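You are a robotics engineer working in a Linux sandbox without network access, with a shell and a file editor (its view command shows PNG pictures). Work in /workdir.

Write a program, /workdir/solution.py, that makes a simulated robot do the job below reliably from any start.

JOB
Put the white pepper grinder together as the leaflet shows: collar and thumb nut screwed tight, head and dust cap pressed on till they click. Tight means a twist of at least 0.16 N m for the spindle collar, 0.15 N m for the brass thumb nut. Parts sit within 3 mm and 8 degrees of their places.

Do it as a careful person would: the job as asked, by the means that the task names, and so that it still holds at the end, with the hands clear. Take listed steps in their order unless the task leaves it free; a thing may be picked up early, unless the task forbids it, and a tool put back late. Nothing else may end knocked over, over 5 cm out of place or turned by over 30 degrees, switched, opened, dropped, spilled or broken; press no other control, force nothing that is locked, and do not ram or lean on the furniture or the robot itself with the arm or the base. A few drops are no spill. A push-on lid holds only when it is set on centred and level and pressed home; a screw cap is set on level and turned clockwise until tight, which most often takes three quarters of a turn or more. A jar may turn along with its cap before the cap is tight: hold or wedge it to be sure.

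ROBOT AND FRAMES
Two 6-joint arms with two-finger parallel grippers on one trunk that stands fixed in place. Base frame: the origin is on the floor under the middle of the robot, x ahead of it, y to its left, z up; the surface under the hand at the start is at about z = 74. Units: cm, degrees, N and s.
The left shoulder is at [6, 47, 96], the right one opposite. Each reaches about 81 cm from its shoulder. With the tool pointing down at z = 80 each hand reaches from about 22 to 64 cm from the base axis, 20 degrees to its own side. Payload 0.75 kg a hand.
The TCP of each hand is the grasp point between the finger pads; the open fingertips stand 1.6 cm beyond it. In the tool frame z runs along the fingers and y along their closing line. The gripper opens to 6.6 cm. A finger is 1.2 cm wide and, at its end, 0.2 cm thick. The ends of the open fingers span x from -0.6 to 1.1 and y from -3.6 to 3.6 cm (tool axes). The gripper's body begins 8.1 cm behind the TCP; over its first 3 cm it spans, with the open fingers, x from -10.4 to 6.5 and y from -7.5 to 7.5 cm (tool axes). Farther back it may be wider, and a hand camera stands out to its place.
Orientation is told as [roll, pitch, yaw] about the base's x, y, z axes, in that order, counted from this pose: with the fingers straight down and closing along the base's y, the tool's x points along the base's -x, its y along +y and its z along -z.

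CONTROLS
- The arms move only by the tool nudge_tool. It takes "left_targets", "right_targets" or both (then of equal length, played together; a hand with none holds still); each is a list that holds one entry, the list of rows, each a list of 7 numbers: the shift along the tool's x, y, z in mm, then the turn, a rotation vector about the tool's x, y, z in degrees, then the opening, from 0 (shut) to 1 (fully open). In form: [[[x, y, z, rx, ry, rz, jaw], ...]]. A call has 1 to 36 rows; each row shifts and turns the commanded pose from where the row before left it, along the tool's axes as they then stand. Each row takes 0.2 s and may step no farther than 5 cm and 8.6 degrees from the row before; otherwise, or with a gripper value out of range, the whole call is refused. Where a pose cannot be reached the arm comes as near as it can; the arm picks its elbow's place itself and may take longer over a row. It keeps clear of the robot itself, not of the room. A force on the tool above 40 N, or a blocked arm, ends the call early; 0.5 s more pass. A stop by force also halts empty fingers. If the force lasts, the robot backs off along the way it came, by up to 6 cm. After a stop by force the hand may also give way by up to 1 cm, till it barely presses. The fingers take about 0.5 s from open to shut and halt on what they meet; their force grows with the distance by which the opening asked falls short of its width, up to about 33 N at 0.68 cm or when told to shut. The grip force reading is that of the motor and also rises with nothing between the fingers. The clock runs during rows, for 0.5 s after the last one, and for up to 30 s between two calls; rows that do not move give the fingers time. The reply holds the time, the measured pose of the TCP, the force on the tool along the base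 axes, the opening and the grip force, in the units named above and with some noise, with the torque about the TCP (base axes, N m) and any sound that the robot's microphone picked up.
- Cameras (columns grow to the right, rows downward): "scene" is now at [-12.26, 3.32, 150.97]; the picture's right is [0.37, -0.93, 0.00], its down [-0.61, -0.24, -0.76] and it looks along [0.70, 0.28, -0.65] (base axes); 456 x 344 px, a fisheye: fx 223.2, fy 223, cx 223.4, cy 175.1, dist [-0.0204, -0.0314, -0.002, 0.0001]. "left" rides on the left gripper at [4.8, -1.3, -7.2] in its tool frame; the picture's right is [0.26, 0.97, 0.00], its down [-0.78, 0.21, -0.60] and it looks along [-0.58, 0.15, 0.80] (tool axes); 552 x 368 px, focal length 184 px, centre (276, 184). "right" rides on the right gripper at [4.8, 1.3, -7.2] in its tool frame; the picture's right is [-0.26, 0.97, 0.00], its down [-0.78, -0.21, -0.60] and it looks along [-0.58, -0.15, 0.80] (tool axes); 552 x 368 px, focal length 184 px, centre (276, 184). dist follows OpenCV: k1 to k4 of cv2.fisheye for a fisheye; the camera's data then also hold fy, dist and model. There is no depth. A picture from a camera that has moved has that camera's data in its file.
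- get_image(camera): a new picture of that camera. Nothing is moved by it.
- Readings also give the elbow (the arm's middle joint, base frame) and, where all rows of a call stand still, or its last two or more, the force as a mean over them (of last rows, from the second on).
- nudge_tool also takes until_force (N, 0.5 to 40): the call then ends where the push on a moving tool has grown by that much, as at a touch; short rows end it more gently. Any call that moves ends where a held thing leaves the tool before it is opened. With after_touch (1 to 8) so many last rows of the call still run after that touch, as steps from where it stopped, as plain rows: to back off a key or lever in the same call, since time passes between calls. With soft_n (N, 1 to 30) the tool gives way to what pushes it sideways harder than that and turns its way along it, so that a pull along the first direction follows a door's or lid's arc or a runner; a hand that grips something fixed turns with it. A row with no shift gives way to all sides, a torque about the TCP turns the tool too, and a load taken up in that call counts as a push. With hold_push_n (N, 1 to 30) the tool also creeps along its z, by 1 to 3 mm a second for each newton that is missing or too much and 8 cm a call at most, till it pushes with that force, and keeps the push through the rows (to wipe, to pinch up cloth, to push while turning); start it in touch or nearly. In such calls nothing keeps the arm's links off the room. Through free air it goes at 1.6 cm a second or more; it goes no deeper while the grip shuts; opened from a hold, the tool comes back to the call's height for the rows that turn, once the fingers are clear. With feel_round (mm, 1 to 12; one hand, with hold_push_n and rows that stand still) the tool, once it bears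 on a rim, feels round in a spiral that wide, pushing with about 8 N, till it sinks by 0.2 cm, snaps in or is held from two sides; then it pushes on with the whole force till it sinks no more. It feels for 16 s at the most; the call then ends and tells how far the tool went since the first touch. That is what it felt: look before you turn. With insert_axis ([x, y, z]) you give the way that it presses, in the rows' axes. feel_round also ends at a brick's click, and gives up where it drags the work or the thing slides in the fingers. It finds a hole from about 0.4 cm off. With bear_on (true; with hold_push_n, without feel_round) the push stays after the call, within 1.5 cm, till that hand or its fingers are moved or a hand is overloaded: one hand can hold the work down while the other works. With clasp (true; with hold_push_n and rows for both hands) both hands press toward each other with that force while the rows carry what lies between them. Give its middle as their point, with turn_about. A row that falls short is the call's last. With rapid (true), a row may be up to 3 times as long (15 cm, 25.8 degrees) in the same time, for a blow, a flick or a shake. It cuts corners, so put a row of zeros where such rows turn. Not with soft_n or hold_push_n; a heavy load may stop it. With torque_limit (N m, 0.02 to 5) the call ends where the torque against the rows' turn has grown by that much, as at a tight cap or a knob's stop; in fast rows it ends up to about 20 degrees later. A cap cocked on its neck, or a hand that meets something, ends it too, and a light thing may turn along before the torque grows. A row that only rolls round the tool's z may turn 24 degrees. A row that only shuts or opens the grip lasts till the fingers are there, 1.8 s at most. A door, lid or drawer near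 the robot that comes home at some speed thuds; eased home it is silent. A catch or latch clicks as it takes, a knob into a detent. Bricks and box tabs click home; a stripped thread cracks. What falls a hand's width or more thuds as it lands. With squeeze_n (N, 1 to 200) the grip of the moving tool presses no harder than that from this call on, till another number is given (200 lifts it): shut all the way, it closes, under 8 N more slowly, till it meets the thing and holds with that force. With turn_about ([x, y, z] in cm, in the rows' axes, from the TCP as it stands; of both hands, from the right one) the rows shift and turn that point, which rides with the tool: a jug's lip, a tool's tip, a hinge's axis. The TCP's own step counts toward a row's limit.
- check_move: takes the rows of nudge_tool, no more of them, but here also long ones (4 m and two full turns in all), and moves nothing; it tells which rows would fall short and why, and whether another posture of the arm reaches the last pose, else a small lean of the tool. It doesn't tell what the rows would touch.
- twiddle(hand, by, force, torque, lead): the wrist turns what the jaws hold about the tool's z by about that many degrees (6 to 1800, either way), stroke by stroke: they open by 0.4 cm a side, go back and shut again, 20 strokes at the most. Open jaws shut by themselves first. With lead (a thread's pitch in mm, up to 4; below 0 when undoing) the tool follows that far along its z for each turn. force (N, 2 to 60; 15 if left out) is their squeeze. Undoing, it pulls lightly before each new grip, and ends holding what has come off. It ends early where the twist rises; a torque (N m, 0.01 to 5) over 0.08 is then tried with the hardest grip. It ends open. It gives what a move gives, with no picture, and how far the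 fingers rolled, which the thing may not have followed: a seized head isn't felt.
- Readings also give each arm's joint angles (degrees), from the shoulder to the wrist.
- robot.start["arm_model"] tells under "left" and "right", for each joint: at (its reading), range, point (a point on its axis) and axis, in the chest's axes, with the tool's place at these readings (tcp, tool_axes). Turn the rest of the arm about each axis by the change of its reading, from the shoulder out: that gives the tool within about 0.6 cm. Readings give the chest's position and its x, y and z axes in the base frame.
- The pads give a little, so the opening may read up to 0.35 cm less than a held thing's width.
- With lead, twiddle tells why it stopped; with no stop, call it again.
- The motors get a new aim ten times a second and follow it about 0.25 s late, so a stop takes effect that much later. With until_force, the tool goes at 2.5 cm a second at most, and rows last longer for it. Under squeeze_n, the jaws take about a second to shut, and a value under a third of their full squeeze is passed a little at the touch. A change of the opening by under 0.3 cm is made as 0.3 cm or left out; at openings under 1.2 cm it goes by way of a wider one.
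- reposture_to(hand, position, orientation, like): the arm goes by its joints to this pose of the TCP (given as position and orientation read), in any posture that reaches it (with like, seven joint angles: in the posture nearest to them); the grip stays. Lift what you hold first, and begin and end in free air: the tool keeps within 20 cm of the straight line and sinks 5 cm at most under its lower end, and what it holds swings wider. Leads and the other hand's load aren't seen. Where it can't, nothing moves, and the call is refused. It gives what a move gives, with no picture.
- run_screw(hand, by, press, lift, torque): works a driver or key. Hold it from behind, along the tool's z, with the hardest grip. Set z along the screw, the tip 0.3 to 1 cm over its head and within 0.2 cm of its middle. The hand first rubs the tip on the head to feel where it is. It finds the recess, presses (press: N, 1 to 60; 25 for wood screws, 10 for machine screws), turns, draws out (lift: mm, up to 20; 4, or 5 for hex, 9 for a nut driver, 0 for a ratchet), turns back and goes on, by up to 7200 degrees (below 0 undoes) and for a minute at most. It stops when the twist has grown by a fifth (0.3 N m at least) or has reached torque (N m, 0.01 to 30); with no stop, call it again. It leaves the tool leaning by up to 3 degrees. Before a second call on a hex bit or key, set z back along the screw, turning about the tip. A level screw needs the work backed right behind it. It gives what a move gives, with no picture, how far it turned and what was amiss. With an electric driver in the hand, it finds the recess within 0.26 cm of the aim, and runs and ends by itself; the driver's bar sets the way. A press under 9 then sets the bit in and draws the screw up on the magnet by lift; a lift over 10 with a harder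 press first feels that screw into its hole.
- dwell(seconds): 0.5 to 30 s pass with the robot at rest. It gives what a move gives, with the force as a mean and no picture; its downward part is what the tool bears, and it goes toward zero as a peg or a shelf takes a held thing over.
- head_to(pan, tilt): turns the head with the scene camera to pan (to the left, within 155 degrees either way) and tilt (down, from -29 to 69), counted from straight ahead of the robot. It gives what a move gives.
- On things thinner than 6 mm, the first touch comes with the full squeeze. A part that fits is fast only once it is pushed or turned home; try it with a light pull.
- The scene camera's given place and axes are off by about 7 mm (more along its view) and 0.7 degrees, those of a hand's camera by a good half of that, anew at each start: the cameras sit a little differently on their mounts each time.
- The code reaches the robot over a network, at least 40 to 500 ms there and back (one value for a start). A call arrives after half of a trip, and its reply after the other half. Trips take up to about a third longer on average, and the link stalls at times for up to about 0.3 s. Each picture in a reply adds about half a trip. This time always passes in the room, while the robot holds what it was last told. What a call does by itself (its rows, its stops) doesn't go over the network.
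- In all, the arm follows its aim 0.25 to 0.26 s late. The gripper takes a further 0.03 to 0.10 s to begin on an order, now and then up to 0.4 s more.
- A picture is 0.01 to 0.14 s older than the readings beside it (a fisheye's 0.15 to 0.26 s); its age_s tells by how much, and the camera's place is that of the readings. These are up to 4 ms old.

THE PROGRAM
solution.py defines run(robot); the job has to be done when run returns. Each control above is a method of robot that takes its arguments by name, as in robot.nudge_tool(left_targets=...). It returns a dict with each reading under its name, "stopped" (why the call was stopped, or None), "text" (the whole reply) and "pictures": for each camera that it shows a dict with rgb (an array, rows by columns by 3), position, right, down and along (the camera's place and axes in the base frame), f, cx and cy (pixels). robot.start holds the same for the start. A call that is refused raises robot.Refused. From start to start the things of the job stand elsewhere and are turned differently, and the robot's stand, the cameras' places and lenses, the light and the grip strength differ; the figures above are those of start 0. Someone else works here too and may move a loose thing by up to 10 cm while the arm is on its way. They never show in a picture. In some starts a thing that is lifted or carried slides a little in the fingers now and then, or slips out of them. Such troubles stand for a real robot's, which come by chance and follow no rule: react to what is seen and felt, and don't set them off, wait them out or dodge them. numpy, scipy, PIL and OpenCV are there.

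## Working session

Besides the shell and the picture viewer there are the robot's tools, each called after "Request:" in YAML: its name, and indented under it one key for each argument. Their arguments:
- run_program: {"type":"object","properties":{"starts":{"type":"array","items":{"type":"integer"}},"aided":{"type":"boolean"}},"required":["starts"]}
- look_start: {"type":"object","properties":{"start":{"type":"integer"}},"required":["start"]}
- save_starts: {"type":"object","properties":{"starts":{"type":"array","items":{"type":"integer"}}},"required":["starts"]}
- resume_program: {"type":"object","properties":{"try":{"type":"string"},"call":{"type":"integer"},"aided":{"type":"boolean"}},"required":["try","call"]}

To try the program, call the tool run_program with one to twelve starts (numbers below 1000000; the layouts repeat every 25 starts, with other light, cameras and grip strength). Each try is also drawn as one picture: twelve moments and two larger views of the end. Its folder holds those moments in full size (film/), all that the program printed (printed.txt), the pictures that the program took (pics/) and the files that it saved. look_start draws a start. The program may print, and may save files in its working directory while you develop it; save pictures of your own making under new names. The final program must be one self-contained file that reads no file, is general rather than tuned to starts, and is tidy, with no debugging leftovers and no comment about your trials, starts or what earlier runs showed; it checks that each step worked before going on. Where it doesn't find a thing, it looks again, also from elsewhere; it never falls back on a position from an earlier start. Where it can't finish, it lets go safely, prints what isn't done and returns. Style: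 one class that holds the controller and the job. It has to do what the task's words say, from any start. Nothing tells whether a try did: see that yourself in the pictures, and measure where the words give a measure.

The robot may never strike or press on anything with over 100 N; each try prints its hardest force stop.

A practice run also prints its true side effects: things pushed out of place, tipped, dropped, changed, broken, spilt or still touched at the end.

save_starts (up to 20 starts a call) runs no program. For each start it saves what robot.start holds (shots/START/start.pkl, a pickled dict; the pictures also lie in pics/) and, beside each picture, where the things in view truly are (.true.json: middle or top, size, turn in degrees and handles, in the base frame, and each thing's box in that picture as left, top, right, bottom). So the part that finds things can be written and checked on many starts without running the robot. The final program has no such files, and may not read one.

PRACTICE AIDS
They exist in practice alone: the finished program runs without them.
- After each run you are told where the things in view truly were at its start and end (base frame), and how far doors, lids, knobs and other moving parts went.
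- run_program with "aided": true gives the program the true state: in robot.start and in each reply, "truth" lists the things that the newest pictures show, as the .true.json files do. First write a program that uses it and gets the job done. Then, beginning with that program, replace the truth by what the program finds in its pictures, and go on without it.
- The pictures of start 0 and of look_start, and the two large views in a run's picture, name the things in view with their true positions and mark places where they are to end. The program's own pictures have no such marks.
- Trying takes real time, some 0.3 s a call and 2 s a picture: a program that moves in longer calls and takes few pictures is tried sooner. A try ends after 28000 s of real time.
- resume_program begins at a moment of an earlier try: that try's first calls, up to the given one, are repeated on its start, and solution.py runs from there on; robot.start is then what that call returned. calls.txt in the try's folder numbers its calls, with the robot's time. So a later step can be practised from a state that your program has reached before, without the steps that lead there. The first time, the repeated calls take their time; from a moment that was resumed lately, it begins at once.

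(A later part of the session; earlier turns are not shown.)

```bash
cd /workdir && ls -la . dev runs && wc -l dev/*.py && cat dev/p0.py
```

```text
.:
total 76
drwxr-xr-x  7 agent agent  4096 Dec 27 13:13 .
drwxr-xr-x 22 root  root   4096 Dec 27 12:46 ..
drwxr-xr-x  3 agent agent  4096 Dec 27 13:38 dev
drwxr-xr-x  2 agent agent  4096 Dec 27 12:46 pics
drwxr-xr-x 22 agent agent  4096 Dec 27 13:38 runs
drwxr-xr-x 14 agent agent  4096 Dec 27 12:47 shots
-rw-r--r--  1 agent agent 43853 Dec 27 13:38 solution.py
drwxr-xr-x  3 agent agent  4096 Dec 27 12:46 start0

dev:
total 204
drwxr-xr-x 3 agent agent  4096 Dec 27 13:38 .
drwxr-xr-x 7 agent agent  4096 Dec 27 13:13 ..
-rw-r--r-- 1 agent agent 10201 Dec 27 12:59 ba.py
-rw-r--r-- 1 agent agent  3755 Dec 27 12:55 base.py
-rw-r--r-- 1 agent agent   381 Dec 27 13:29 build.py
-rw-r--r-- 1 agent agent 39249 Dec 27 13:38 core.py
-rw-r--r-- 1 agent agent  1270 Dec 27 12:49 e1.py
-rw-r--r-- 1 agent agent  1721 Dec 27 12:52 e2.py
-rw-r--r-- 1 agent agent  1603 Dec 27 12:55 e3.py
-rw-r--r-- 1 agent agent   661 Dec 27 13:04 e4.py
-rw-r--r-- 1 agent agent   654 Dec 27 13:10 e5.py
-rw-r--r-- 1 agent agent  4271 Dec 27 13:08 fing.pkl
-rw-r--r-- 1 agent agent  1373 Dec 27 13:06 fing.py
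-rw-r--r-- 1 agent agent  3459 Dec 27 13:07 fing2.py
-rw-r--r-- 1 agent agent  3564 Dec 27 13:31 hook.py
-rw-r--r-- 1 agent agent   801 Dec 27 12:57 mont.py
-rw-r--r-- 1 agent agent  1607 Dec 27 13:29 off.py
drwxr-xr-x 2 agent agent  4096 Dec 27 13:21 old
-rw-r--r-- 1 agent agent  2566 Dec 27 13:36 p0.py
-rw-r--r-- 1 agent agent 13739 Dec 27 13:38 p1.py
-rw-r--r-- 1 agent agent 15667 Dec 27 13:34 p2.py
-rw-r--r-- 1 agent agent  7285 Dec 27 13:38 p3.py
-rw-r--r-- 1 agent agent   915 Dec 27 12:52 t1.py
-rw-r--r-- 1 agent agent   704 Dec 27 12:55 t2.py
-rw-r--r-- 1 agent agent  1699 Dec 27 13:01 t3.py
-rw-r--r-- 1 agent agent  1076 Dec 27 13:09 t4.py
-rw-r--r-- 1 agent agent  1358 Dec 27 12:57 util.py
-rw-r--r-- 1 agent agent   453 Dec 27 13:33 vm.py
-rw-r--r-- 1 agent agent   610 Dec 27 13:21 x1.py
-rw-r--r-- 1 agent agent  1502 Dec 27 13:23 x2.py
-rw-r--r-- 1 agent agent  1499 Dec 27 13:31 x3.py
-rw-r--r-- 1 agent agent  1040 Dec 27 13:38 x4.py

runs:
total 88
drwxr-xr-x 22 agent agent 4096 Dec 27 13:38 .
drwxr-xr-x  7 agent agent 4096 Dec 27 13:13 ..
drwxr-xr-x  3 agent agent 4096 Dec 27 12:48 002_start1
drwxr-xr-x  4 agent agent 4096 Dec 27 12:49 003_start0
drwxr-xr-x  4 agent agent 4096 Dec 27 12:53 004_start0
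drwxr-xr-x  4 agent agent 4096 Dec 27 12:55 005_start1
drwxr-xr-x  4 agent agent 4096 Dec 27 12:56 006_start1
drwxr-xr-x  4 agent agent 4096 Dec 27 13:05 007_start0
drwxr-xr-x  4 agent agent 4096 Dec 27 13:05 007_start1
drwxr-xr-x  4 agent agent 4096 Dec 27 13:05 007_start2
drwxr-xr-x  4 agent agent 4096 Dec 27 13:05 007_start3
drwxr-xr-x  4 agent agent 4096 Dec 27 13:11 008_start0
drwxr-xr-x  4 agent agent 4096 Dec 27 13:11 008_start2
drwxr-xr-x  4 agent agent 4096 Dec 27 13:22 009_start25
drwxr-xr-x  4 agent agent 4096 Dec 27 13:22 009_start27
drwxr-xr-x  4 agent agent 4096 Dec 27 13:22 009_start29
drwxr-xr-x  4 agent agent 4096 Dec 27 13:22 009_start35
drwxr-xr-x  4 agent agent 4096 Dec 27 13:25 010_start25
drwxr-xr-x  4 agent agent 4096 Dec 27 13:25 010_start27
drwxr-xr-x  4 agent agent 4096 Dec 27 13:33 011_start1
drwxr-xr-x  4 agent agent 4096 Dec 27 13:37 012_start1
drwxr-xr-x  4 agent agent 4096 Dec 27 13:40 013_start1
   176 dev/ba.py
    76 dev/base.py
     7 dev/build.py
   736 dev/core.py
    22 dev/e1.py
    40 dev/e2.py
    26 dev/e3.py
    13 dev/e4.py
    13 dev/e5.py
    16 dev/fing.py
    64 dev/fing2.py
    61 dev/hook.py
    17 dev/mont.py
    31 dev/off.py
    34 dev/p0.py
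   307 dev/p1.py
   263 dev/p2.py
   132 dev/p3.py
    20 dev/t1.py
    20 dev/t2.py
    24 dev/t3.py
    21 dev/t4.py
    25 dev/util.py
     7 dev/vm.py
    12 dev/x1.py
    20 dev/x2.py
    18 dev/x3.py
    16 dev/x4.py
  2217 total
# Each part is a body of revolution: its outline (radius, height), the corners of the
# outline that show as rings, and the corners at which a side that shows begins.
SHAPES = {
    "jar": dict(outline=[(0, 0.42), (2.17, 0.42), (2.24, 7.7), (0, 7.7)], rings=[1, 2], sides=[1], grain=0.13),
    "collar": dict(outline=[(0, 0), (2.5, 0), (2.51, 1.92), (2.0, 1.98), (2.03, 2.63), (1.12, 2.72), (1.16, 2.97),
                            (0.27, 3.0), (0.27, 6.7), (0, 6.7)], rings=[1, 2, 4, 6], sides=[1, 3, 7]),
    "spring": dict(outline=[(0.5, 0.02), (0.62, 0.02), (0.62, 0.95), (0.5, 0.95)], rings=[1, 2], sides=[1], grain=0.06),
    "cone": dict(outline=[(0.3, 0), (0.85, 0), (1.1, 1.6), (0.3, 1.6)], rings=[1, 2, 3], sides=[1]),
    "ring": dict(outline=[(1.2, 0), (1.75, 0), (1.75, 2.2), (1.28, 2.2)], rings=[0, 1, 2, 3], sides=[1]),
    "head": dict(outline=[(2.1, 0), (2.48, 0), (2.52, 2.52), (2.24, 2.6), (2.2, 3.57), (1.31, 3.6), (1.31, 3.2), (2.0, 3.2)],
                 rings=[1, 2, 4, 5], sides=[1, 3]),
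    "nut": dict(outline=[(0, 0.03), (1.22, 0.03), (1.23, 1.08), (0.9, 1.52), (0, 1.52)], rings=[1, 2, 3], sides=[1]),
    "cap": dict(outline=[(0, 0), (2.6, 0), (2.6, 3.02), (0, 3.02)], rings=[1, 2], sides=[1]),
}

# The finger on the tool's +y side, with y counted from its inner face.
FINGER_HULL = [(1.0, -0.05, 1.7), (-0.2, -0.05, 1.65), (1.0, 0.3, 1.7), (-0.2, 0.3, 1.65), (1.75, 1.85, -2.0),
               (2.6, 0.2, -4.0), (-2.2, 0.4, -4.0), (3.8, 0.2, -4.5), (3.8, 3.2, -4.5), (-2.2, 3.2, -4.0),
               (3.8, 0.2, -7.0), (3.8, 3.2, -7.0), (-3.0, 0.4, -8.0), (-3.0, 3.2, -8.0)]
FINGER_EDGES = [((0.9, 0.02, 1.55), (-0.067, 0.002, 1.482), 5),
                ((-0.067, 0.002, 1.482), (-2.066, 0.546, -4.0), 20),
                ((0.863, 0.154, 1.6), (1.611, 1.683, -2.0), 14)]

# Boxes that enclose the hand, in tool axes; the fingers' y counts from their inner face.
FINGER_BOXES = [((-0.6, 0, 0), (1.1, 0.9, 1.6)), ((-1.4, 0, -2), (1.8, 1.9, 0)), ((-3, 0, -8.1), (3.8, 3.2, -2))]
BODY_BOXES = [((-3.5, -7.5, -13), (3.8, 7.5, -8.1)), ((-10.4, -2.5, -14), (0, 2.5, -8.1)), ((0, -3.2, -11), (6.5, 3.2, -6.2))]

# Width at the grip, height of the fingertips over the part's foot, and how far
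# behind the tips the part's axis crosses the pads.
GRIPS = {"jar": (5.0, 4.6, 1.2), "collar": (5.0, 0.4, 0.6), "spring": (1.3, 0.2, 0.4), "cone": (2.2, 0.5, 0.6),
         "ring": (3.5, 0.6, 0.6), "head": (5.0, 0.8, 0.7), "nut": (2.4, 0.25, 0.4), "cap": (5.2, 1.1, 0.7)}
PAD_MIDDLE = 0.35
FINGERTIP = 1.6
WORK_SPOT = np.array([33.0, 0.0, TABLE])
```

```bash
cd /workdir && cat dev/p1.py
```

```text
"""Assembles the pepper grinder: jar, collar, spring, cone, ring, head, nut, cap.

Units are cm, degrees, N and N m. Frames are 4 x 4 matrices. The arms' readings
are a few degrees off, so one Kalman filter holds the calibration of both arms and
cameras together with the places of all parts; it is fed with the edges that the
hand cameras see.
"""
import cv2
import numpy as np
from scipy.spatial import ConvexHull
from scipy.spatial.transform import Rotation

HANDS = ("left", "right")
SIDE = {"left": 1, "right": -1}
JOINTS = [0, 1, 3, 4, 5, 6]
RAD = np.pi / 180
TOOL_DOWN = np.diag([-1.0, 1.0, -1.0])
FULL_OPENING = 6.6
TABLE = 74.0
TRAY_FLOOR = 74.4
TRAY_RIM = 75.4

# Standard deviations of each arm's calibration terms before anything is seen.
CALIBRATION = {
    "base": [0.6, 0.6, 0.6, 0.4, 0.4, 0.4],
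    "joint": [0.5, 0.5, 0.5, 2.5, 2.5, 2.5],
    "sag": [0.4, 0.4, 0.6],
    "local": [0.08, 0.08, 0.08, 0.2, 0.2, 0.2],
    "mount": [0.5, 0.5, 0.5, 0.45, 0.45, 0.45],
}
CAMERA_PLACE = np.array([4.83, -1.28, -7.25])
CAMERA_AXES = np.array([[0.2565, 0.9666, 0], [-0.7757, 0.206, -0.5966], [-0.5767, 0.1528, 0.8025]])

# A joint rests at its aim + middle -/+ half, by the way it came.
PLAY_MIDDLE = [0, 1.4, 0.35, 0, 0.1, 0]
PLAY_HALF = [0.12, 1.22, 0.47, 0.15, 0.25, 0.12]
STIFFNESS = np.array([0.6, 3.0, 2.6, 0.15, 0.45, 0.15])  # N m a degree

#@SHAPES

class Trouble(Exception):
    """A step has not worked."""


def turn(vector):
    """Rotation matrix of a rotation vector in degrees."""
    return cv2.Rodrigues(np.asarray(vector, float) * RAD)[0]


def turn_vector(matrix):
    return Rotation.from_matrix(matrix).as_rotvec(degrees=True)


def frame(position=(0, 0, 0), axes=np.eye(3)):
    matrix = np.eye(4)
    matrix[:3, :3], matrix[:3, 3] = axes, position
    return matrix


def small_motion(six):
    return frame(six[:3], turn(six[3:]))


def inverse(matrix):
    return frame(-matrix[:3, :3].T @ matrix[:3, 3], matrix[:3, :3].T)


def carry(matrix, points):
    return np.asarray(points) @ matrix[:3, :3].T + matrix[:3, 3]


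def shifted(matrix, shift):
    return frame(shift) @ matrix


def twists(matrix):
    """World twists of unit shifts along, and turns about, the axes of a frame."""
    axes = matrix[:3, :3]
    moments = np.cross(matrix[:3, 3], axes.T).T
    return np.block([[axes, moments * RAD], [np.zeros((3, 3)), axes * RAD]])


def leaning(position, yaw, lean):
    """Tool frame whose fingers lean from straight down toward the heading yaw."""
    return frame(position, turn([0, 0, yaw]) @ turn([0, -lean, 0]) @ TOOL_DOWN)


def unit(vectors):
    return vectors / (np.linalg.norm(vectors, axis=-1, keepdims=True) + 1e-9)


def project(view, points):
    """Pixels of points in the camera's frame, and which of them lie in the picture."""
    pixels = points[..., :2] / points[..., 2:].clip(0.1) * view["f"] + view["centre"]
    inside = (pixels > 4) & (pixels < np.array(view["rgb"].shape[1::-1]) - 5)
    return pixels, inside.all(-1) & (points[..., 2] > 1)


def sample(image, pixels):
    grid = np.asarray(pixels, np.float32).reshape(len(pixels), -1, 2)
    values = cv2.remap(image, grid, None, cv2.INTER_LINEAR, borderMode=cv2.BORDER_REPLICATE)
    return values.reshape(pixels.shape[:-1] + image.shape[2:])


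class GrinderAssembly:
    def __init__(self, robot):
        self.robot = robot
        self.reading = start = robot.start
        self.slots, spread = {}, []
        for key, values in ([((h, k), v) for h in HANDS for k, v in CALIBRATION.items()]
                            + [(name, [0] * 6) for name in SHAPES]):
            self.slots[key] = slice(len(spread), len(spread) + len(values))
            spread += values
        self.state = np.zeros(len(spread))
        self.cov = np.diag(np.square(spread))
        self.model = {h: self.read_model(h) for h in HANDS}
        self.joints = {h: self.read_joints(h, self.read_pose(h)) for h in HANDS}
        self.aim = {h: self.read_pose(h) for h in HANDS}
        self.opening = {h: start[h + "_grip_width"] for h in HANDS}
        self.play = {h: np.array([PLAY_MIDDLE, PLAY_HALF]) for h in HANDS}
        self.mount, self.camera_bias = {}, {}
        for hand in HANDS:
            mirror = np.array([1, SIDE[hand], 1])
            axes = CAMERA_AXES * mirror * np.array([[SIDE[hand]], [1], [1]])
            self.mount[hand] = frame(CAMERA_PLACE * mirror, Rotation.from_matrix(axes.T).as_matrix())
            self.camera_bias[hand] = (start["pictures"][hand]["position"]
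                                      - (self.read_pose(hand) @ self.mount[hand])[:3, 3])
        self.seen_at = dict(self.joints)
        self.parent, self.anchor = {}, {}
        self.white = {}
        self.finger = ConvexHull(FINGER_HULL).equations
        self.solid = {}
        for name, shape in SHAPES.items():
            corners = [(r if r else -1, z + 0.5) for r, z in shape["outline"]]
            solid = cv2.fillPoly(np.zeros((550, 150), np.uint8), [np.int32(np.round(np.multiply(corners, 50)))], 1)
            self.solid[name] = cv2.erode(solid, np.ones((3, 3), np.uint8))
        self.done = []

    # ------------------------------------------------------------ kinematics

    def read_model(self, hand):
        model = self.reading["arm_model"][hand]
        chest = frame(self.reading["chest position"], np.transpose(self.reading["chest axes"]))
        axes = Rotation.from_matrix(np.transpose(model["tool_axes"])).as_matrix()
        return {"at": np.array(model["at"])[JOINTS],
                "range": np.array(model["range"])[JOINTS],
                "point": carry(chest, model["point"])[JOINTS],
                "axis": unit(np.array(model["axis"])[JOINTS] @ chest[:3, :3].T),
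                "tool": chest @ frame(model["tcp"], axes)}

    def read_pose(self, hand):
        axes = Rotation.from_euler("xyz", self.reading[hand + "_orientation"], degrees=True)
        return frame(self.reading[hand + "_position"], axes.as_matrix() @ TOOL_DOWN)

    def read_joints(self, hand, pose):
        """The joint readings, refined with the more finely read pose."""
        return self.joints_for(hand, pose, np.array(self.reading[hand + "_joint angles"])[JOINTS])

    def chain(self, hand, joints, base=np.eye(4)):
        """Tool frame of the nominal arm and the world twists of its joints."""
        model, link = self.model[hand], base
        axes, points = [], []
        for axis, point, angle in zip(model["axis"], model["point"], joints - model["at"]):
            axes.append(link[:3, :3] @ axis)
            points.append(carry(link, point))
            rotation = turn(axis * angle)
            link = link @ frame(point - rotation @ point, rotation)
        return link @ model["tool"], np.hstack([np.cross(points, axes), axes]).T * RAD

    def joints_for(self, hand, pose, joints):
        """Joint angles near the given ones at which the arm reads this pose."""
        for _ in range(4):
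            tool, jacobian = self.chain(hand, joints)
            jacobian[:3] += np.cross(jacobian[3:].T, tool[:3, 3]).T
            jacobian[3:] *= 20
            miss = np.r_[pose[:3, 3] - tool[:3, 3], 20 * RAD * turn_vector(pose[:3, :3] @ tool[:3, :3].T)]
            joints = joints + np.linalg.solve(jacobian.T @ jacobian + 2e-3 * np.eye(6), jacobian.T @ miss)
        return joints

    def term(self, *key):
        return self.state[self.slots[key]]

    def calibrated(self, hand, joints):
        """True tool frame, its twists per joint and its twists per term of the state."""
        shoulder = frame(self.model[hand]["point"][1])
        base = shoulder @ small_motion(self.term(hand, "base")) @ inverse(shoulder)
        pitches = np.array([joints[1], joints[1] + joints[2] - 90, joints[1] + joints[2] + joints[4] - 90])
        loads = np.array([np.sin(pitches[0] * RAD), np.cos(pitches[1] * RAD), np.cos(pitches[2] * RAD)])
        bent = joints + self.term(hand, "joint")
        bent[[1, 2, 4]] += loads * self.term(hand, "sag")
        tool, per_joint = self.chain(hand, bent, base)
        tool = tool @ small_motion(self.term(hand, "local"))
        per_term = np.zeros((6, len(self.state)))
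        per_term[:, self.slots[hand, "base"]] = twists(shoulder)
        per_term[:, self.slots[hand, "joint"]] = per_joint
        per_term[:, self.slots[hand, "sag"]] = per_joint[:, [1, 2, 4]] * loads
        per_term[:, self.slots[hand, "local"]] = twists(tool)
        return tool, per_joint, per_term

    def tool(self, hand):
        return self.calibrated(hand, self.joints[hand])[0]

    def solve(self, hand, pose, joints, offset=np.eye(4)):
        """Joint angles that bring tool @ offset to the pose, or None.

        Near a straight wrist the heading gives way, so that the forearm does not spin.
        """
        low, high = self.model[hand]["range"].T + [[4], [-4]]
        weights = np.array([1, 1, 1, 20, 20, 2])
        for _ in range(40):
            tool, jacobian, _ = self.calibrated(hand, joints)
            place = tool @ offset
            jacobian[:3] += np.cross(jacobian[3:].T, place[:3, 3]).T
            miss = np.r_[pose[:3, 3] - place[:3, 3], RAD * turn_vector(pose[:3, :3] @ place[:3, :3].T)]
            calm = RAD * np.exp(-(joints[4] / 18) ** 2)
            rows = np.vstack([jacobian * weights[:, None], calm * np.eye(6)[3]])
            miss = np.r_[miss * weights, -calm * joints[3]]
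            step = np.linalg.solve(rows.T @ rows + 2e-5 * np.eye(6), rows.T @ miss)
            largest = np.abs(step).max()
            joints = np.clip(joints + step * 15 / max(15, largest), low, high)
            if largest < 0.01:
                break
        return joints if np.abs(miss[:5]).max() < 0.05 else None

    def heading(self, hand, point):
        """Direction from the shoulder to a point."""
        x, y = np.asarray(point)[:2] - self.model[hand]["point"][1][:2]
        return np.arctan2(y, x) / RAD

    # ---------------------------------------------------------------- motion

    def call(self, control, **arguments):
        self.reading = getattr(self.robot, control)(**arguments)
        for hand in HANDS:
            self.joints[hand] = self.read_joints(hand, self.read_pose(hand))
        return self.reading

    def send(self, hand, aims, settle=2, **options):
        """Leads the commanded pose through the aims; tells why it was stopped, if it was."""
        rows, jaw = [], float(np.clip(self.opening[hand] / FULL_OPENING, 0, 1))
        for aim in aims:
            step = inverse(self.aim[hand]) @ aim
            vector = turn_vector(step[:3, :3])
            count = int(max(np.linalg.norm(step[:3, 3]) / 4.5, np.linalg.norm(vector) / 8)) + 1
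            for i in range(count):
                shift = turn(-vector * i / count) @ step[:3, 3] * 10
                rows.append((np.r_[shift, vector] / count).tolist() + [jaw])
            self.aim[hand] = aim
        rows += [[0, 0, 0, 0, 0, 0, jaw]] * settle
        for first in range(0, len(rows), 36):
            reply = self.call("nudge_tool", **{hand + "_targets": [rows[first:first + 36]]}, **options)
            if reply["stopped"]:
                self.aim[hand] = self.read_pose(hand)
                return reply["stopped"]
        return None

    def path(self, hand, pose, step, offset):
        """Joint angles along the straight way from here to the pose."""
        joints = self.joints[hand]
        here = self.tool(hand) @ offset
        shift, vector = pose[:3, 3] - here[:3, 3], turn_vector(pose[:3, :3] @ here[:3, :3].T)
        count = int(max(np.linalg.norm(shift) / step, np.linalg.norm(vector) / 6)) + 1
        path = []
        for share in np.arange(1, count + 1) / count:
            between = frame(here[:3, 3] + share * shift, turn(share * vector) @ here[:3, :3])
            joints = self.solve(hand, between, joints, offset)
            if joints is None:
                raise Trouble(f"the {hand} hand cannot reach {np.round(pose[:3, 3])}")
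            path.append(joints)
        return path

    def follow(self, hand, path, learn=True, **options):
        """Follows a joint path, aiming each joint ahead by its play."""
        middle, half = self.play[hand]
        held = self.joints[hand]
        aimed = self.joints_for(hand, self.aim[hand], held)
        aims, travel = [], np.zeros(6)
        for joints in path:
            moves = np.abs(joints - held) > 0.03
            way = np.sign(joints - held)
            travel = np.where(moves, np.where(way * travel > 0, travel, 0) + joints - held, travel)
            aimed = np.where(moves, joints - middle + way * half, aimed)
            held = np.where(moves, joints, held)
            aims.append(self.chain(hand, aimed)[0])
        stopped = self.send(hand, aims, **options)
        if learn and not stopped:
            miss = np.clip(self.joints[hand] - held, -1, 1) * (travel != 0)
            middle += 0.45 * miss
            half -= 0.04 * miss * np.sign(travel)
        return stopped

    def move(self, hand, pose, step=2.0, within=None, offset=np.eye(4)):
        """Moves tool @ offset straight to the pose through free air, correcting until within reach."""
        for _ in range(4):
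            stopped = self.follow(hand, self.path(hand, pose, step, offset))
            miss = np.linalg.norm((self.tool(hand) @ offset - pose)[:3, 3])
            if stopped:
                step = min(step, 0.7)
            elif within is None or miss < within:
                return
        if miss > 1:
            raise Trouble(f"the {hand} hand does not get to {np.round(pose[:3, 3])}")

    def set_opening(self, hand, width, **options):
        self.opening[hand] = width
        self.send(hand, [], settle=3, **options)
        return self.reading[hand + "_grip_width"]
```

```bash
cd /workdir && cat dev/p2.py
```

```text
    # -------------------------------------------------------------- estimates

    def thing(self, name):
        """Frame of a part or of a tool, and its twists per term of the state."""
        if name in HANDS:
            tool, _, per_term = self.calibrated(name, self.joints[name])
            return tool, per_term
        if self.parent[name]:
            base, per_term = self.thing(self.parent[name])
        else:
            base, per_term = np.eye(4), np.zeros((6, len(self.state)))
        pose = base @ self.anchor[name] @ small_motion(self.state[self.slots[name]])
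        per_term[:, self.slots[name]] = twists(pose)
        return pose, per_term

    def pose(self, name):
        return self.thing(name)[0]

    def camera(self, hand):
        tool, per_term = self.thing(hand)
        mount = self.mount[hand]
        lens = tool @ frame(mount[:3, 3]) @ small_motion(self.term(hand, "mount"))
        per_term[:, self.slots[hand, "mount"]] = twists(lens)
        return lens @ frame(axes=mount[:3, :3]), per_term

    def assume(self, name, pose, spread, parent=None):
        """Begins the estimate of a part anew, fixed to the world, a tool or another part."""
        self.anchor[name] = inverse(self.pose(parent)) @ pose if parent else pose
        self.parent[name] = parent
        slot = self.slots[name]
        self.state[slot], self.cov[slot], self.cov[:, slot] = 0, 0, 0
        self.cov[slot, slot] = np.diag(np.square(spread))

    def loosen(self, name, spread):
        slot = self.slots[name]
        self.cov[slot, slot] += np.diag(np.square(spread))

    def age(self, hand):
        """Lets the local part of the calibration fade with the way that the arm has gone."""
        way = np.linalg.norm((self.joints[hand] - self.seen_at[hand]) * [1, 1, 0.7, 0.5, 0.5, 0.3])
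        kept = np.exp(-way / 25)
        slot = self.slots[hand, "local"]
        self.state[slot] *= kept
        self.cov[slot] *= kept
        self.cov[:, slot] *= kept
        self.cov[slot, slot] += np.diag(np.square(CALIBRATION["local"])) * (1 - kept ** 2)
        self.seen_at[hand] = self.joints[hand]

    # ---------------------------------------------------------------- seeing

    def picture(self, hand):
        shot = self.robot.get_image(camera=hand)["pictures"][hand]
        axes = Rotation.from_matrix(np.transpose([shot["right"], shot["down"], shot["along"]])).as_matrix()
        read = frame(shot["position"] - self.camera_bias[hand], axes) @ inverse(self.mount[hand])
        self.joints[hand] = self.joints_for(hand, read, self.joints[hand])
        for each in HANDS:
            self.age(each)
        view = {"hand": hand, "f": shot["f"], "centre": np.array([shot["cx"], shot["cy"]]) - 0.5,
                "rgb": np.asarray(shot["rgb"], np.float32), "blurred": {}}
        view["rgb"] = view["rgb"] * (128 / self.table_colour(view))
        soft = self.blurred(view, 0.8)
        yellow = (soft[..., :2].min(2) - soft[..., 2]) / (soft.max(2) + 15)
        view["corns"] = dict(view, rgb=500 * yellow.clip(0.03, 0.22)[..., None], blurred={})
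        return view

    def table_colour(self, view):
        """Colour of the bare table in this camera, by which its pictures are balanced."""
        hand = view["hand"]
        camera = self.camera(hand)[0]
        points = np.mgrid[20:72:1.0, -45:45:1.0, TABLE:TABLE + 1].reshape(3, -1).T
        pixels, seen = project(view, carry(inverse(camera), points))
        seen[seen] = ~self.behind_fingers(points[seen], camera[:3, 3])
        if seen.sum() > 50:
            colours = sample(view["rgb"], pixels[seen])
            grey = (colours.min(1) > 0.66 * colours.max(1)) & (colours[:, 1] > 0.5 * np.percentile(colours[:, 1], 90))
            if grey.sum() > 300 or hand not in self.white:
                self.white[hand] = np.median(colours[grey], axis=0)
        return self.white.get(hand, np.full(3, 128, np.float32))

    def blurred(self, view, sigma):
        sigma = round(sigma * 2.5) / 2.5
        if sigma not in view["blurred"]:
            view["blurred"][sigma] = cv2.GaussianBlur(view["rgb"], (0, 0), sigma).reshape(view["rgb"].shape)
        return view["blurred"][sigma]

    def behind_fingers(self, points, eye):
        hidden = np.zeros(len(points), bool)
        for hand in HANDS:
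            to_tool = inverse(self.tool(hand))
            gap = np.array([0, self.reading[hand + "_grip_width"] / 2, 0])
            for mirror in ([1, 1, 1], [1, -1, 1]):
                near = self.finger[:, :3] @ (carry(to_tool, eye) * mirror - gap) + self.finger[:, 3]
                far = (carry(to_tool, points) * mirror - gap) @ self.finger[:, :3].T + self.finger[:, 3]
                crossing = near / (near - far + 1e-12)
                enter = np.where(far < near, crossing, 0).max(1).clip(0)
                leave = np.where(far > near, crossing, 1).min(1).clip(None, 1)
                hidden |= enter < leave
        return hidden

    def behind_part(self, name, pose, points, eye, or_before=False):
        """Which points a part at this pose hides from the eye."""
        points, eye = carry(inverse(pose), points), carry(inverse(pose), eye)
        radius, height = np.max(SHAPES[name]["outline"], axis=0)
        reach, rays = np.hypot(radius, height / 2), unit(eye - points)
        along = (([0, 0, height / 2] - points) * rays).sum(1)
        steps = along[:, None] + np.arange(-reach, reach, 0.06)
        trace = points[:, None] + rays[:, None] * steps[..., None]
        cells = np.stack([np.hypot(trace[..., 0], trace[..., 1]), trace[..., 2] + 0.5], -1) * 50
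        solid = cv2.remap(self.solid[name], cells.astype(np.float32), None, cv2.INTER_NEAREST)
        return ((solid > 0) & ((steps > 0.04) | or_before)).any(1)

    def visible(self, view, name, pose, points):
        """Which points of a part, given in its own frame, the camera can see."""
        camera = self.camera(view["hand"])[0]
        points = carry(pose, points)
        seen = project(view, carry(inverse(camera), points))[1]
        seen &= ~self.behind_fingers(points, camera[:3, 3])
        for other in {name, *self.parent}:
            if seen.any():
                place = pose if other == name else self.pose(other)
                seen[seen] = ~self.behind_part(other, place, points[seen], camera[:3, 3], other == name == "jar")
        return seen

    def edges(self, view, name, pose):
        """Points and tangents of a part's visible edges, in its own frame."""
        shape = SHAPES[name]
        outline = np.array(shape["outline"], float)
        eye = carry(inverse(pose), self.camera(view["hand"])[0][:3, 3])
        per_cm = view["f"] / np.linalg.norm(eye) / 3
        points, tangents = [], []
        for radius, height in outline[shape["rings"]]:
            angles = np.linspace(0, 2 * np.pi, int(np.clip(2 * np.pi * radius * per_cm, 12, 64)), endpoint=False)
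            points.append(np.c_[radius * np.cos(angles), radius * np.sin(angles), np.full(len(angles), height)])
            tangents.append(np.c_[-np.sin(angles), np.cos(angles), 0 * angles])
        for corner in shape["sides"]:
            (radius, height), (widening, rise) = outline[corner], outline[corner + 1] - outline[corner]
            cosine = (radius + widening / rise * (eye[2] - height)) / np.hypot(*eye[:2])
            if abs(cosine) < 0.95:
                count = int(np.clip(rise * per_cm * np.hypot(*eye[:2]) / np.linalg.norm(eye), 2, 14))
                for angle in np.arctan2(eye[1], eye[0]) + np.arccos(cosine) * np.array([-1, 1]):
                    outward = np.array([np.cos(angle), np.sin(angle), 0])
                    side = outward * widening + [0, 0, rise]
                    points.append(outward * radius + [0, 0, height] + np.outer((np.arange(count) + 0.5) / count, side))
                    tangents.append(np.tile(unit(side), (count, 1)))
        points, tangents = np.vstack(points), np.vstack(tangents)
        seen = self.visible(view, name, pose, points)
        return points[seen], tangents[seen]

    def edge_geometry(self, view, relative, points, tangents):
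        """Pixels and normals of edge points, and their shift per small motion of the thing."""
        local = carry(relative, points)
        pixels = project(view, local)[0]
        along = unit(project(view, local + 0.01 * tangents @ relative[:3, :3].T)[0] - pixels)
        normals = np.c_[-along[:, 1], along[:, 0]]
        slope = np.c_[normals, -(normals * local[:, :2]).sum(1) / local[:, 2]] * view["f"] / local[:, 2:]
        slope = slope @ relative[:3, :3]
        return pixels, normals, np.c_[slope, np.cross(points, slope) * RAD]

    def edge_offsets(self, view, pixels, normals, window, sigma):
        """Distance along each normal to the likeliest edge in the picture, and its weight."""
        steps = np.arange(-window - 1, window + 1.01, 0.5)
        lines = pixels[:, None] + normals[:, None] * steps[:, None]
        beside = 2 * sigma * np.c_[normals[:, 1], -normals[:, 0]][:, None]
        profile = sum(sample(self.blurred(view, sigma), lines + k * beside) for k in (-1, 0, 1)) / 3
        contrast = np.linalg.norm(profile[:, 2:] - profile[:, :-2], axis=2) * sigma / 0.8
        before, here, after, steps = contrast[:, :-2], contrast[:, 1:-1], contrast[:, 2:], steps[2:-2]
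        merit = ((here >= after) & (here > before)) * np.minimum(here, 25) * np.exp(-(steps / window) ** 2)
        best = np.arange(len(pixels)), merit.argmax(1)
        refine = (before - after)[best] / ((before - 2 * here + after)[best] - 1e-9)
        offsets = steps[best[1]] + 0.25 * refine.clip(-1, 1)
        weights = (merit[best] > 2) * np.minimum(here[best] / 12, 1) / (1 + (4 * offsets / window) ** 2)
        return offsets, weights

    def best_match(self, view, relative, points, tangents, cov, sigma):
        """Searches the poses that the covariance allows for the one whose edges show best."""
        image = self.blurred(view, max(sigma, 1.2))
        normals = self.edge_geometry(view, relative, points, tangents)[1]
        values, vectors = np.linalg.eigh(cov)
        root = vectors * np.sqrt(values.clip(0))
        random = np.random.default_rng(0)
        draws = np.vstack([np.zeros(6), 1.4 * random.standard_normal((1500, 6))])
        for scatter in (0.45, 0.25, 0.12, 0):
            motions = draws @ root.T
            moved = points + motions[:, None, :3] + np.cross(motions[:, None, 3:] * RAD, points)
            pixels = project(view, carry(relative, moved))[0]
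            contrast = np.linalg.norm(sample(image, pixels + normals) - sample(image, pixels - normals), axis=2)
            merit = (contrast / (contrast + 14)).mean(1) - 0.004 * (draws ** 2).sum(1)
            elite = draws[np.argsort(-merit)[:12]]
            draws = np.vstack([elite, np.repeat(elite, 30, 0) + scatter * random.standard_normal((360, 6))])
        return root @ elite[0]

    def refine(self, view, relative, edges_at, motion, cov, sigma):
        """Fits a thing's small motion to the edges; gives it, its information and the fit's quality."""
        for window in (4, 3, 3, 2, 2):
            if window != 3:
                points, tangents = edges_at(motion)
            if len(points) < 10:
                return motion, np.zeros((6, 6)), np.zeros(6), 0
            pixels, normals, slope = self.edge_geometry(view, relative @ small_motion(motion), points, tangents)
            offsets, weights = self.edge_offsets(view, pixels, normals, window * max(1, sigma / 1.4), sigma)
            information = slope.T @ (slope * weights[:, None]) / sigma ** 2
            pull = slope.T @ (offsets * weights) / sigma ** 2 + information @ motion
            motion = cov @ np.linalg.solve(np.eye(6) + information @ cov, pull)
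        return motion, information, pull, weights.mean()

    def relation(self, hand, name):
        """A thing's frame in a camera's, and its small motion per term of the state."""
        (pose, thing_terms), (camera, camera_terms) = self.thing(name), self.camera(hand)
        return inverse(camera) @ pose, np.linalg.solve(twists(pose), thing_terms - camera_terms)

    def absorb(self, per_term, information, pull, floor):
        """Kalman update by a measured small motion, known no better than the floor allows."""
        spread = per_term @ self.cov @ per_term.T + np.diag(np.square(floor))
        gain = self.cov @ per_term.T @ np.linalg.inv(np.eye(6) + information @ spread)
        self.state += gain @ pull
        self.cov -= gain @ information @ per_term @ self.cov
        self.cov = (self.cov + self.cov.T) / 2

    def calibrate_mount(self, view):
        """Finds the camera's place on the hand from the outline of the open fingers."""
        hand, points, tangents, inside = view["hand"], [], [], []
        gap = np.array([0, self.reading[hand + "_grip_width"] / 2, 0])
        for mirror in ([1, 1, 1], [1, -1, 1]):
            for first, last, count in FINGER_EDGES:
                side = np.subtract(last, first)
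                points.append((first + gap + np.outer((np.arange(count) + 0.7) / (count + 0.4), side)) * mirror)
                tangents.append(np.tile(unit(side) * mirror, (count, 1)))
                inside.append(np.tile((gap + [0, 0.3, 0]) * mirror, (count, 1)))
        points, tangents, inside = np.vstack(points), np.vstack(tangents), np.vstack(inside)
        relative = self.relation(hand, hand)[0]
        pixels, normals, _ = self.edge_geometry(view, relative, points, tangents)
        normals *= np.sign(((pixels - project(view, carry(relative, inside))[0]) * normals).sum(1))[:, None]
        brightness, shift = np.log(self.blurred(view, 0.8).mean(2) + 10), np.zeros(3)
        for step, count, width in ((0.12, 13, 2.5), (0.04, 4, 1.5)):
            shifts = shift + step * np.mgrid[(slice(-count, count + 1),) * 3].reshape(3, -1).T
            pixels = project(view, carry(relative, points + shifts[:, None]))[0]
            contrast = sample(brightness, pixels + width * normals) - sample(brightness, pixels - width * normals)
            shift = shifts[contrast.clip(-0.2, 0.5).mean(1).argmax()]
        self.term(hand, "mount")[:3] -= shift
        relative, per_term = self.relation(hand, hand)
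        _, information, pull, quality = self.refine(view, relative, lambda motion: (points, tangents), np.zeros(6),
                                                    per_term @ self.cov @ per_term.T, 0.8)
        self.absorb(per_term, information, pull, [0.01, 0.01, 0.02, 0.2, 0.2, 0.2])
        return quality

    def measure(self, view, name):
        """Fits a part's edges near where it is thought to be; None if too little of it can show."""
        view = view["corns"] if name == "jar" else view
        relative, per_term = self.relation(view["hand"], name)
        pose = self.pose(name)
        points, tangents = self.edges(view, name, pose)
        if len(points) < 14:
            return None
        distance = np.linalg.norm(relative[:3, 3])
        sigma = max(0.8, SHAPES[name].get("grain", 0) * view["f"] / distance)
        floor = np.array([0.002 * distance] * 3 + [0.7, 0.7, 0]) * sigma / 0.8
        cov = per_term @ self.cov @ per_term.T + np.diag(floor ** 2)
        motion = self.best_match(view, relative, points, tangents, cov, sigma)
        motion, information, pull, quality = self.refine(
            view, relative, lambda motion: self.edges(view, name, pose @ small_motion(motion)), motion, cov, sigma)
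        return {"quality": quality, "surprise": motion @ np.linalg.solve(cov + 1e-9 * np.eye(6), motion),
                "pose": pose @ small_motion(motion), "update": (per_term, information, pull, floor), "count": len(points)}
```

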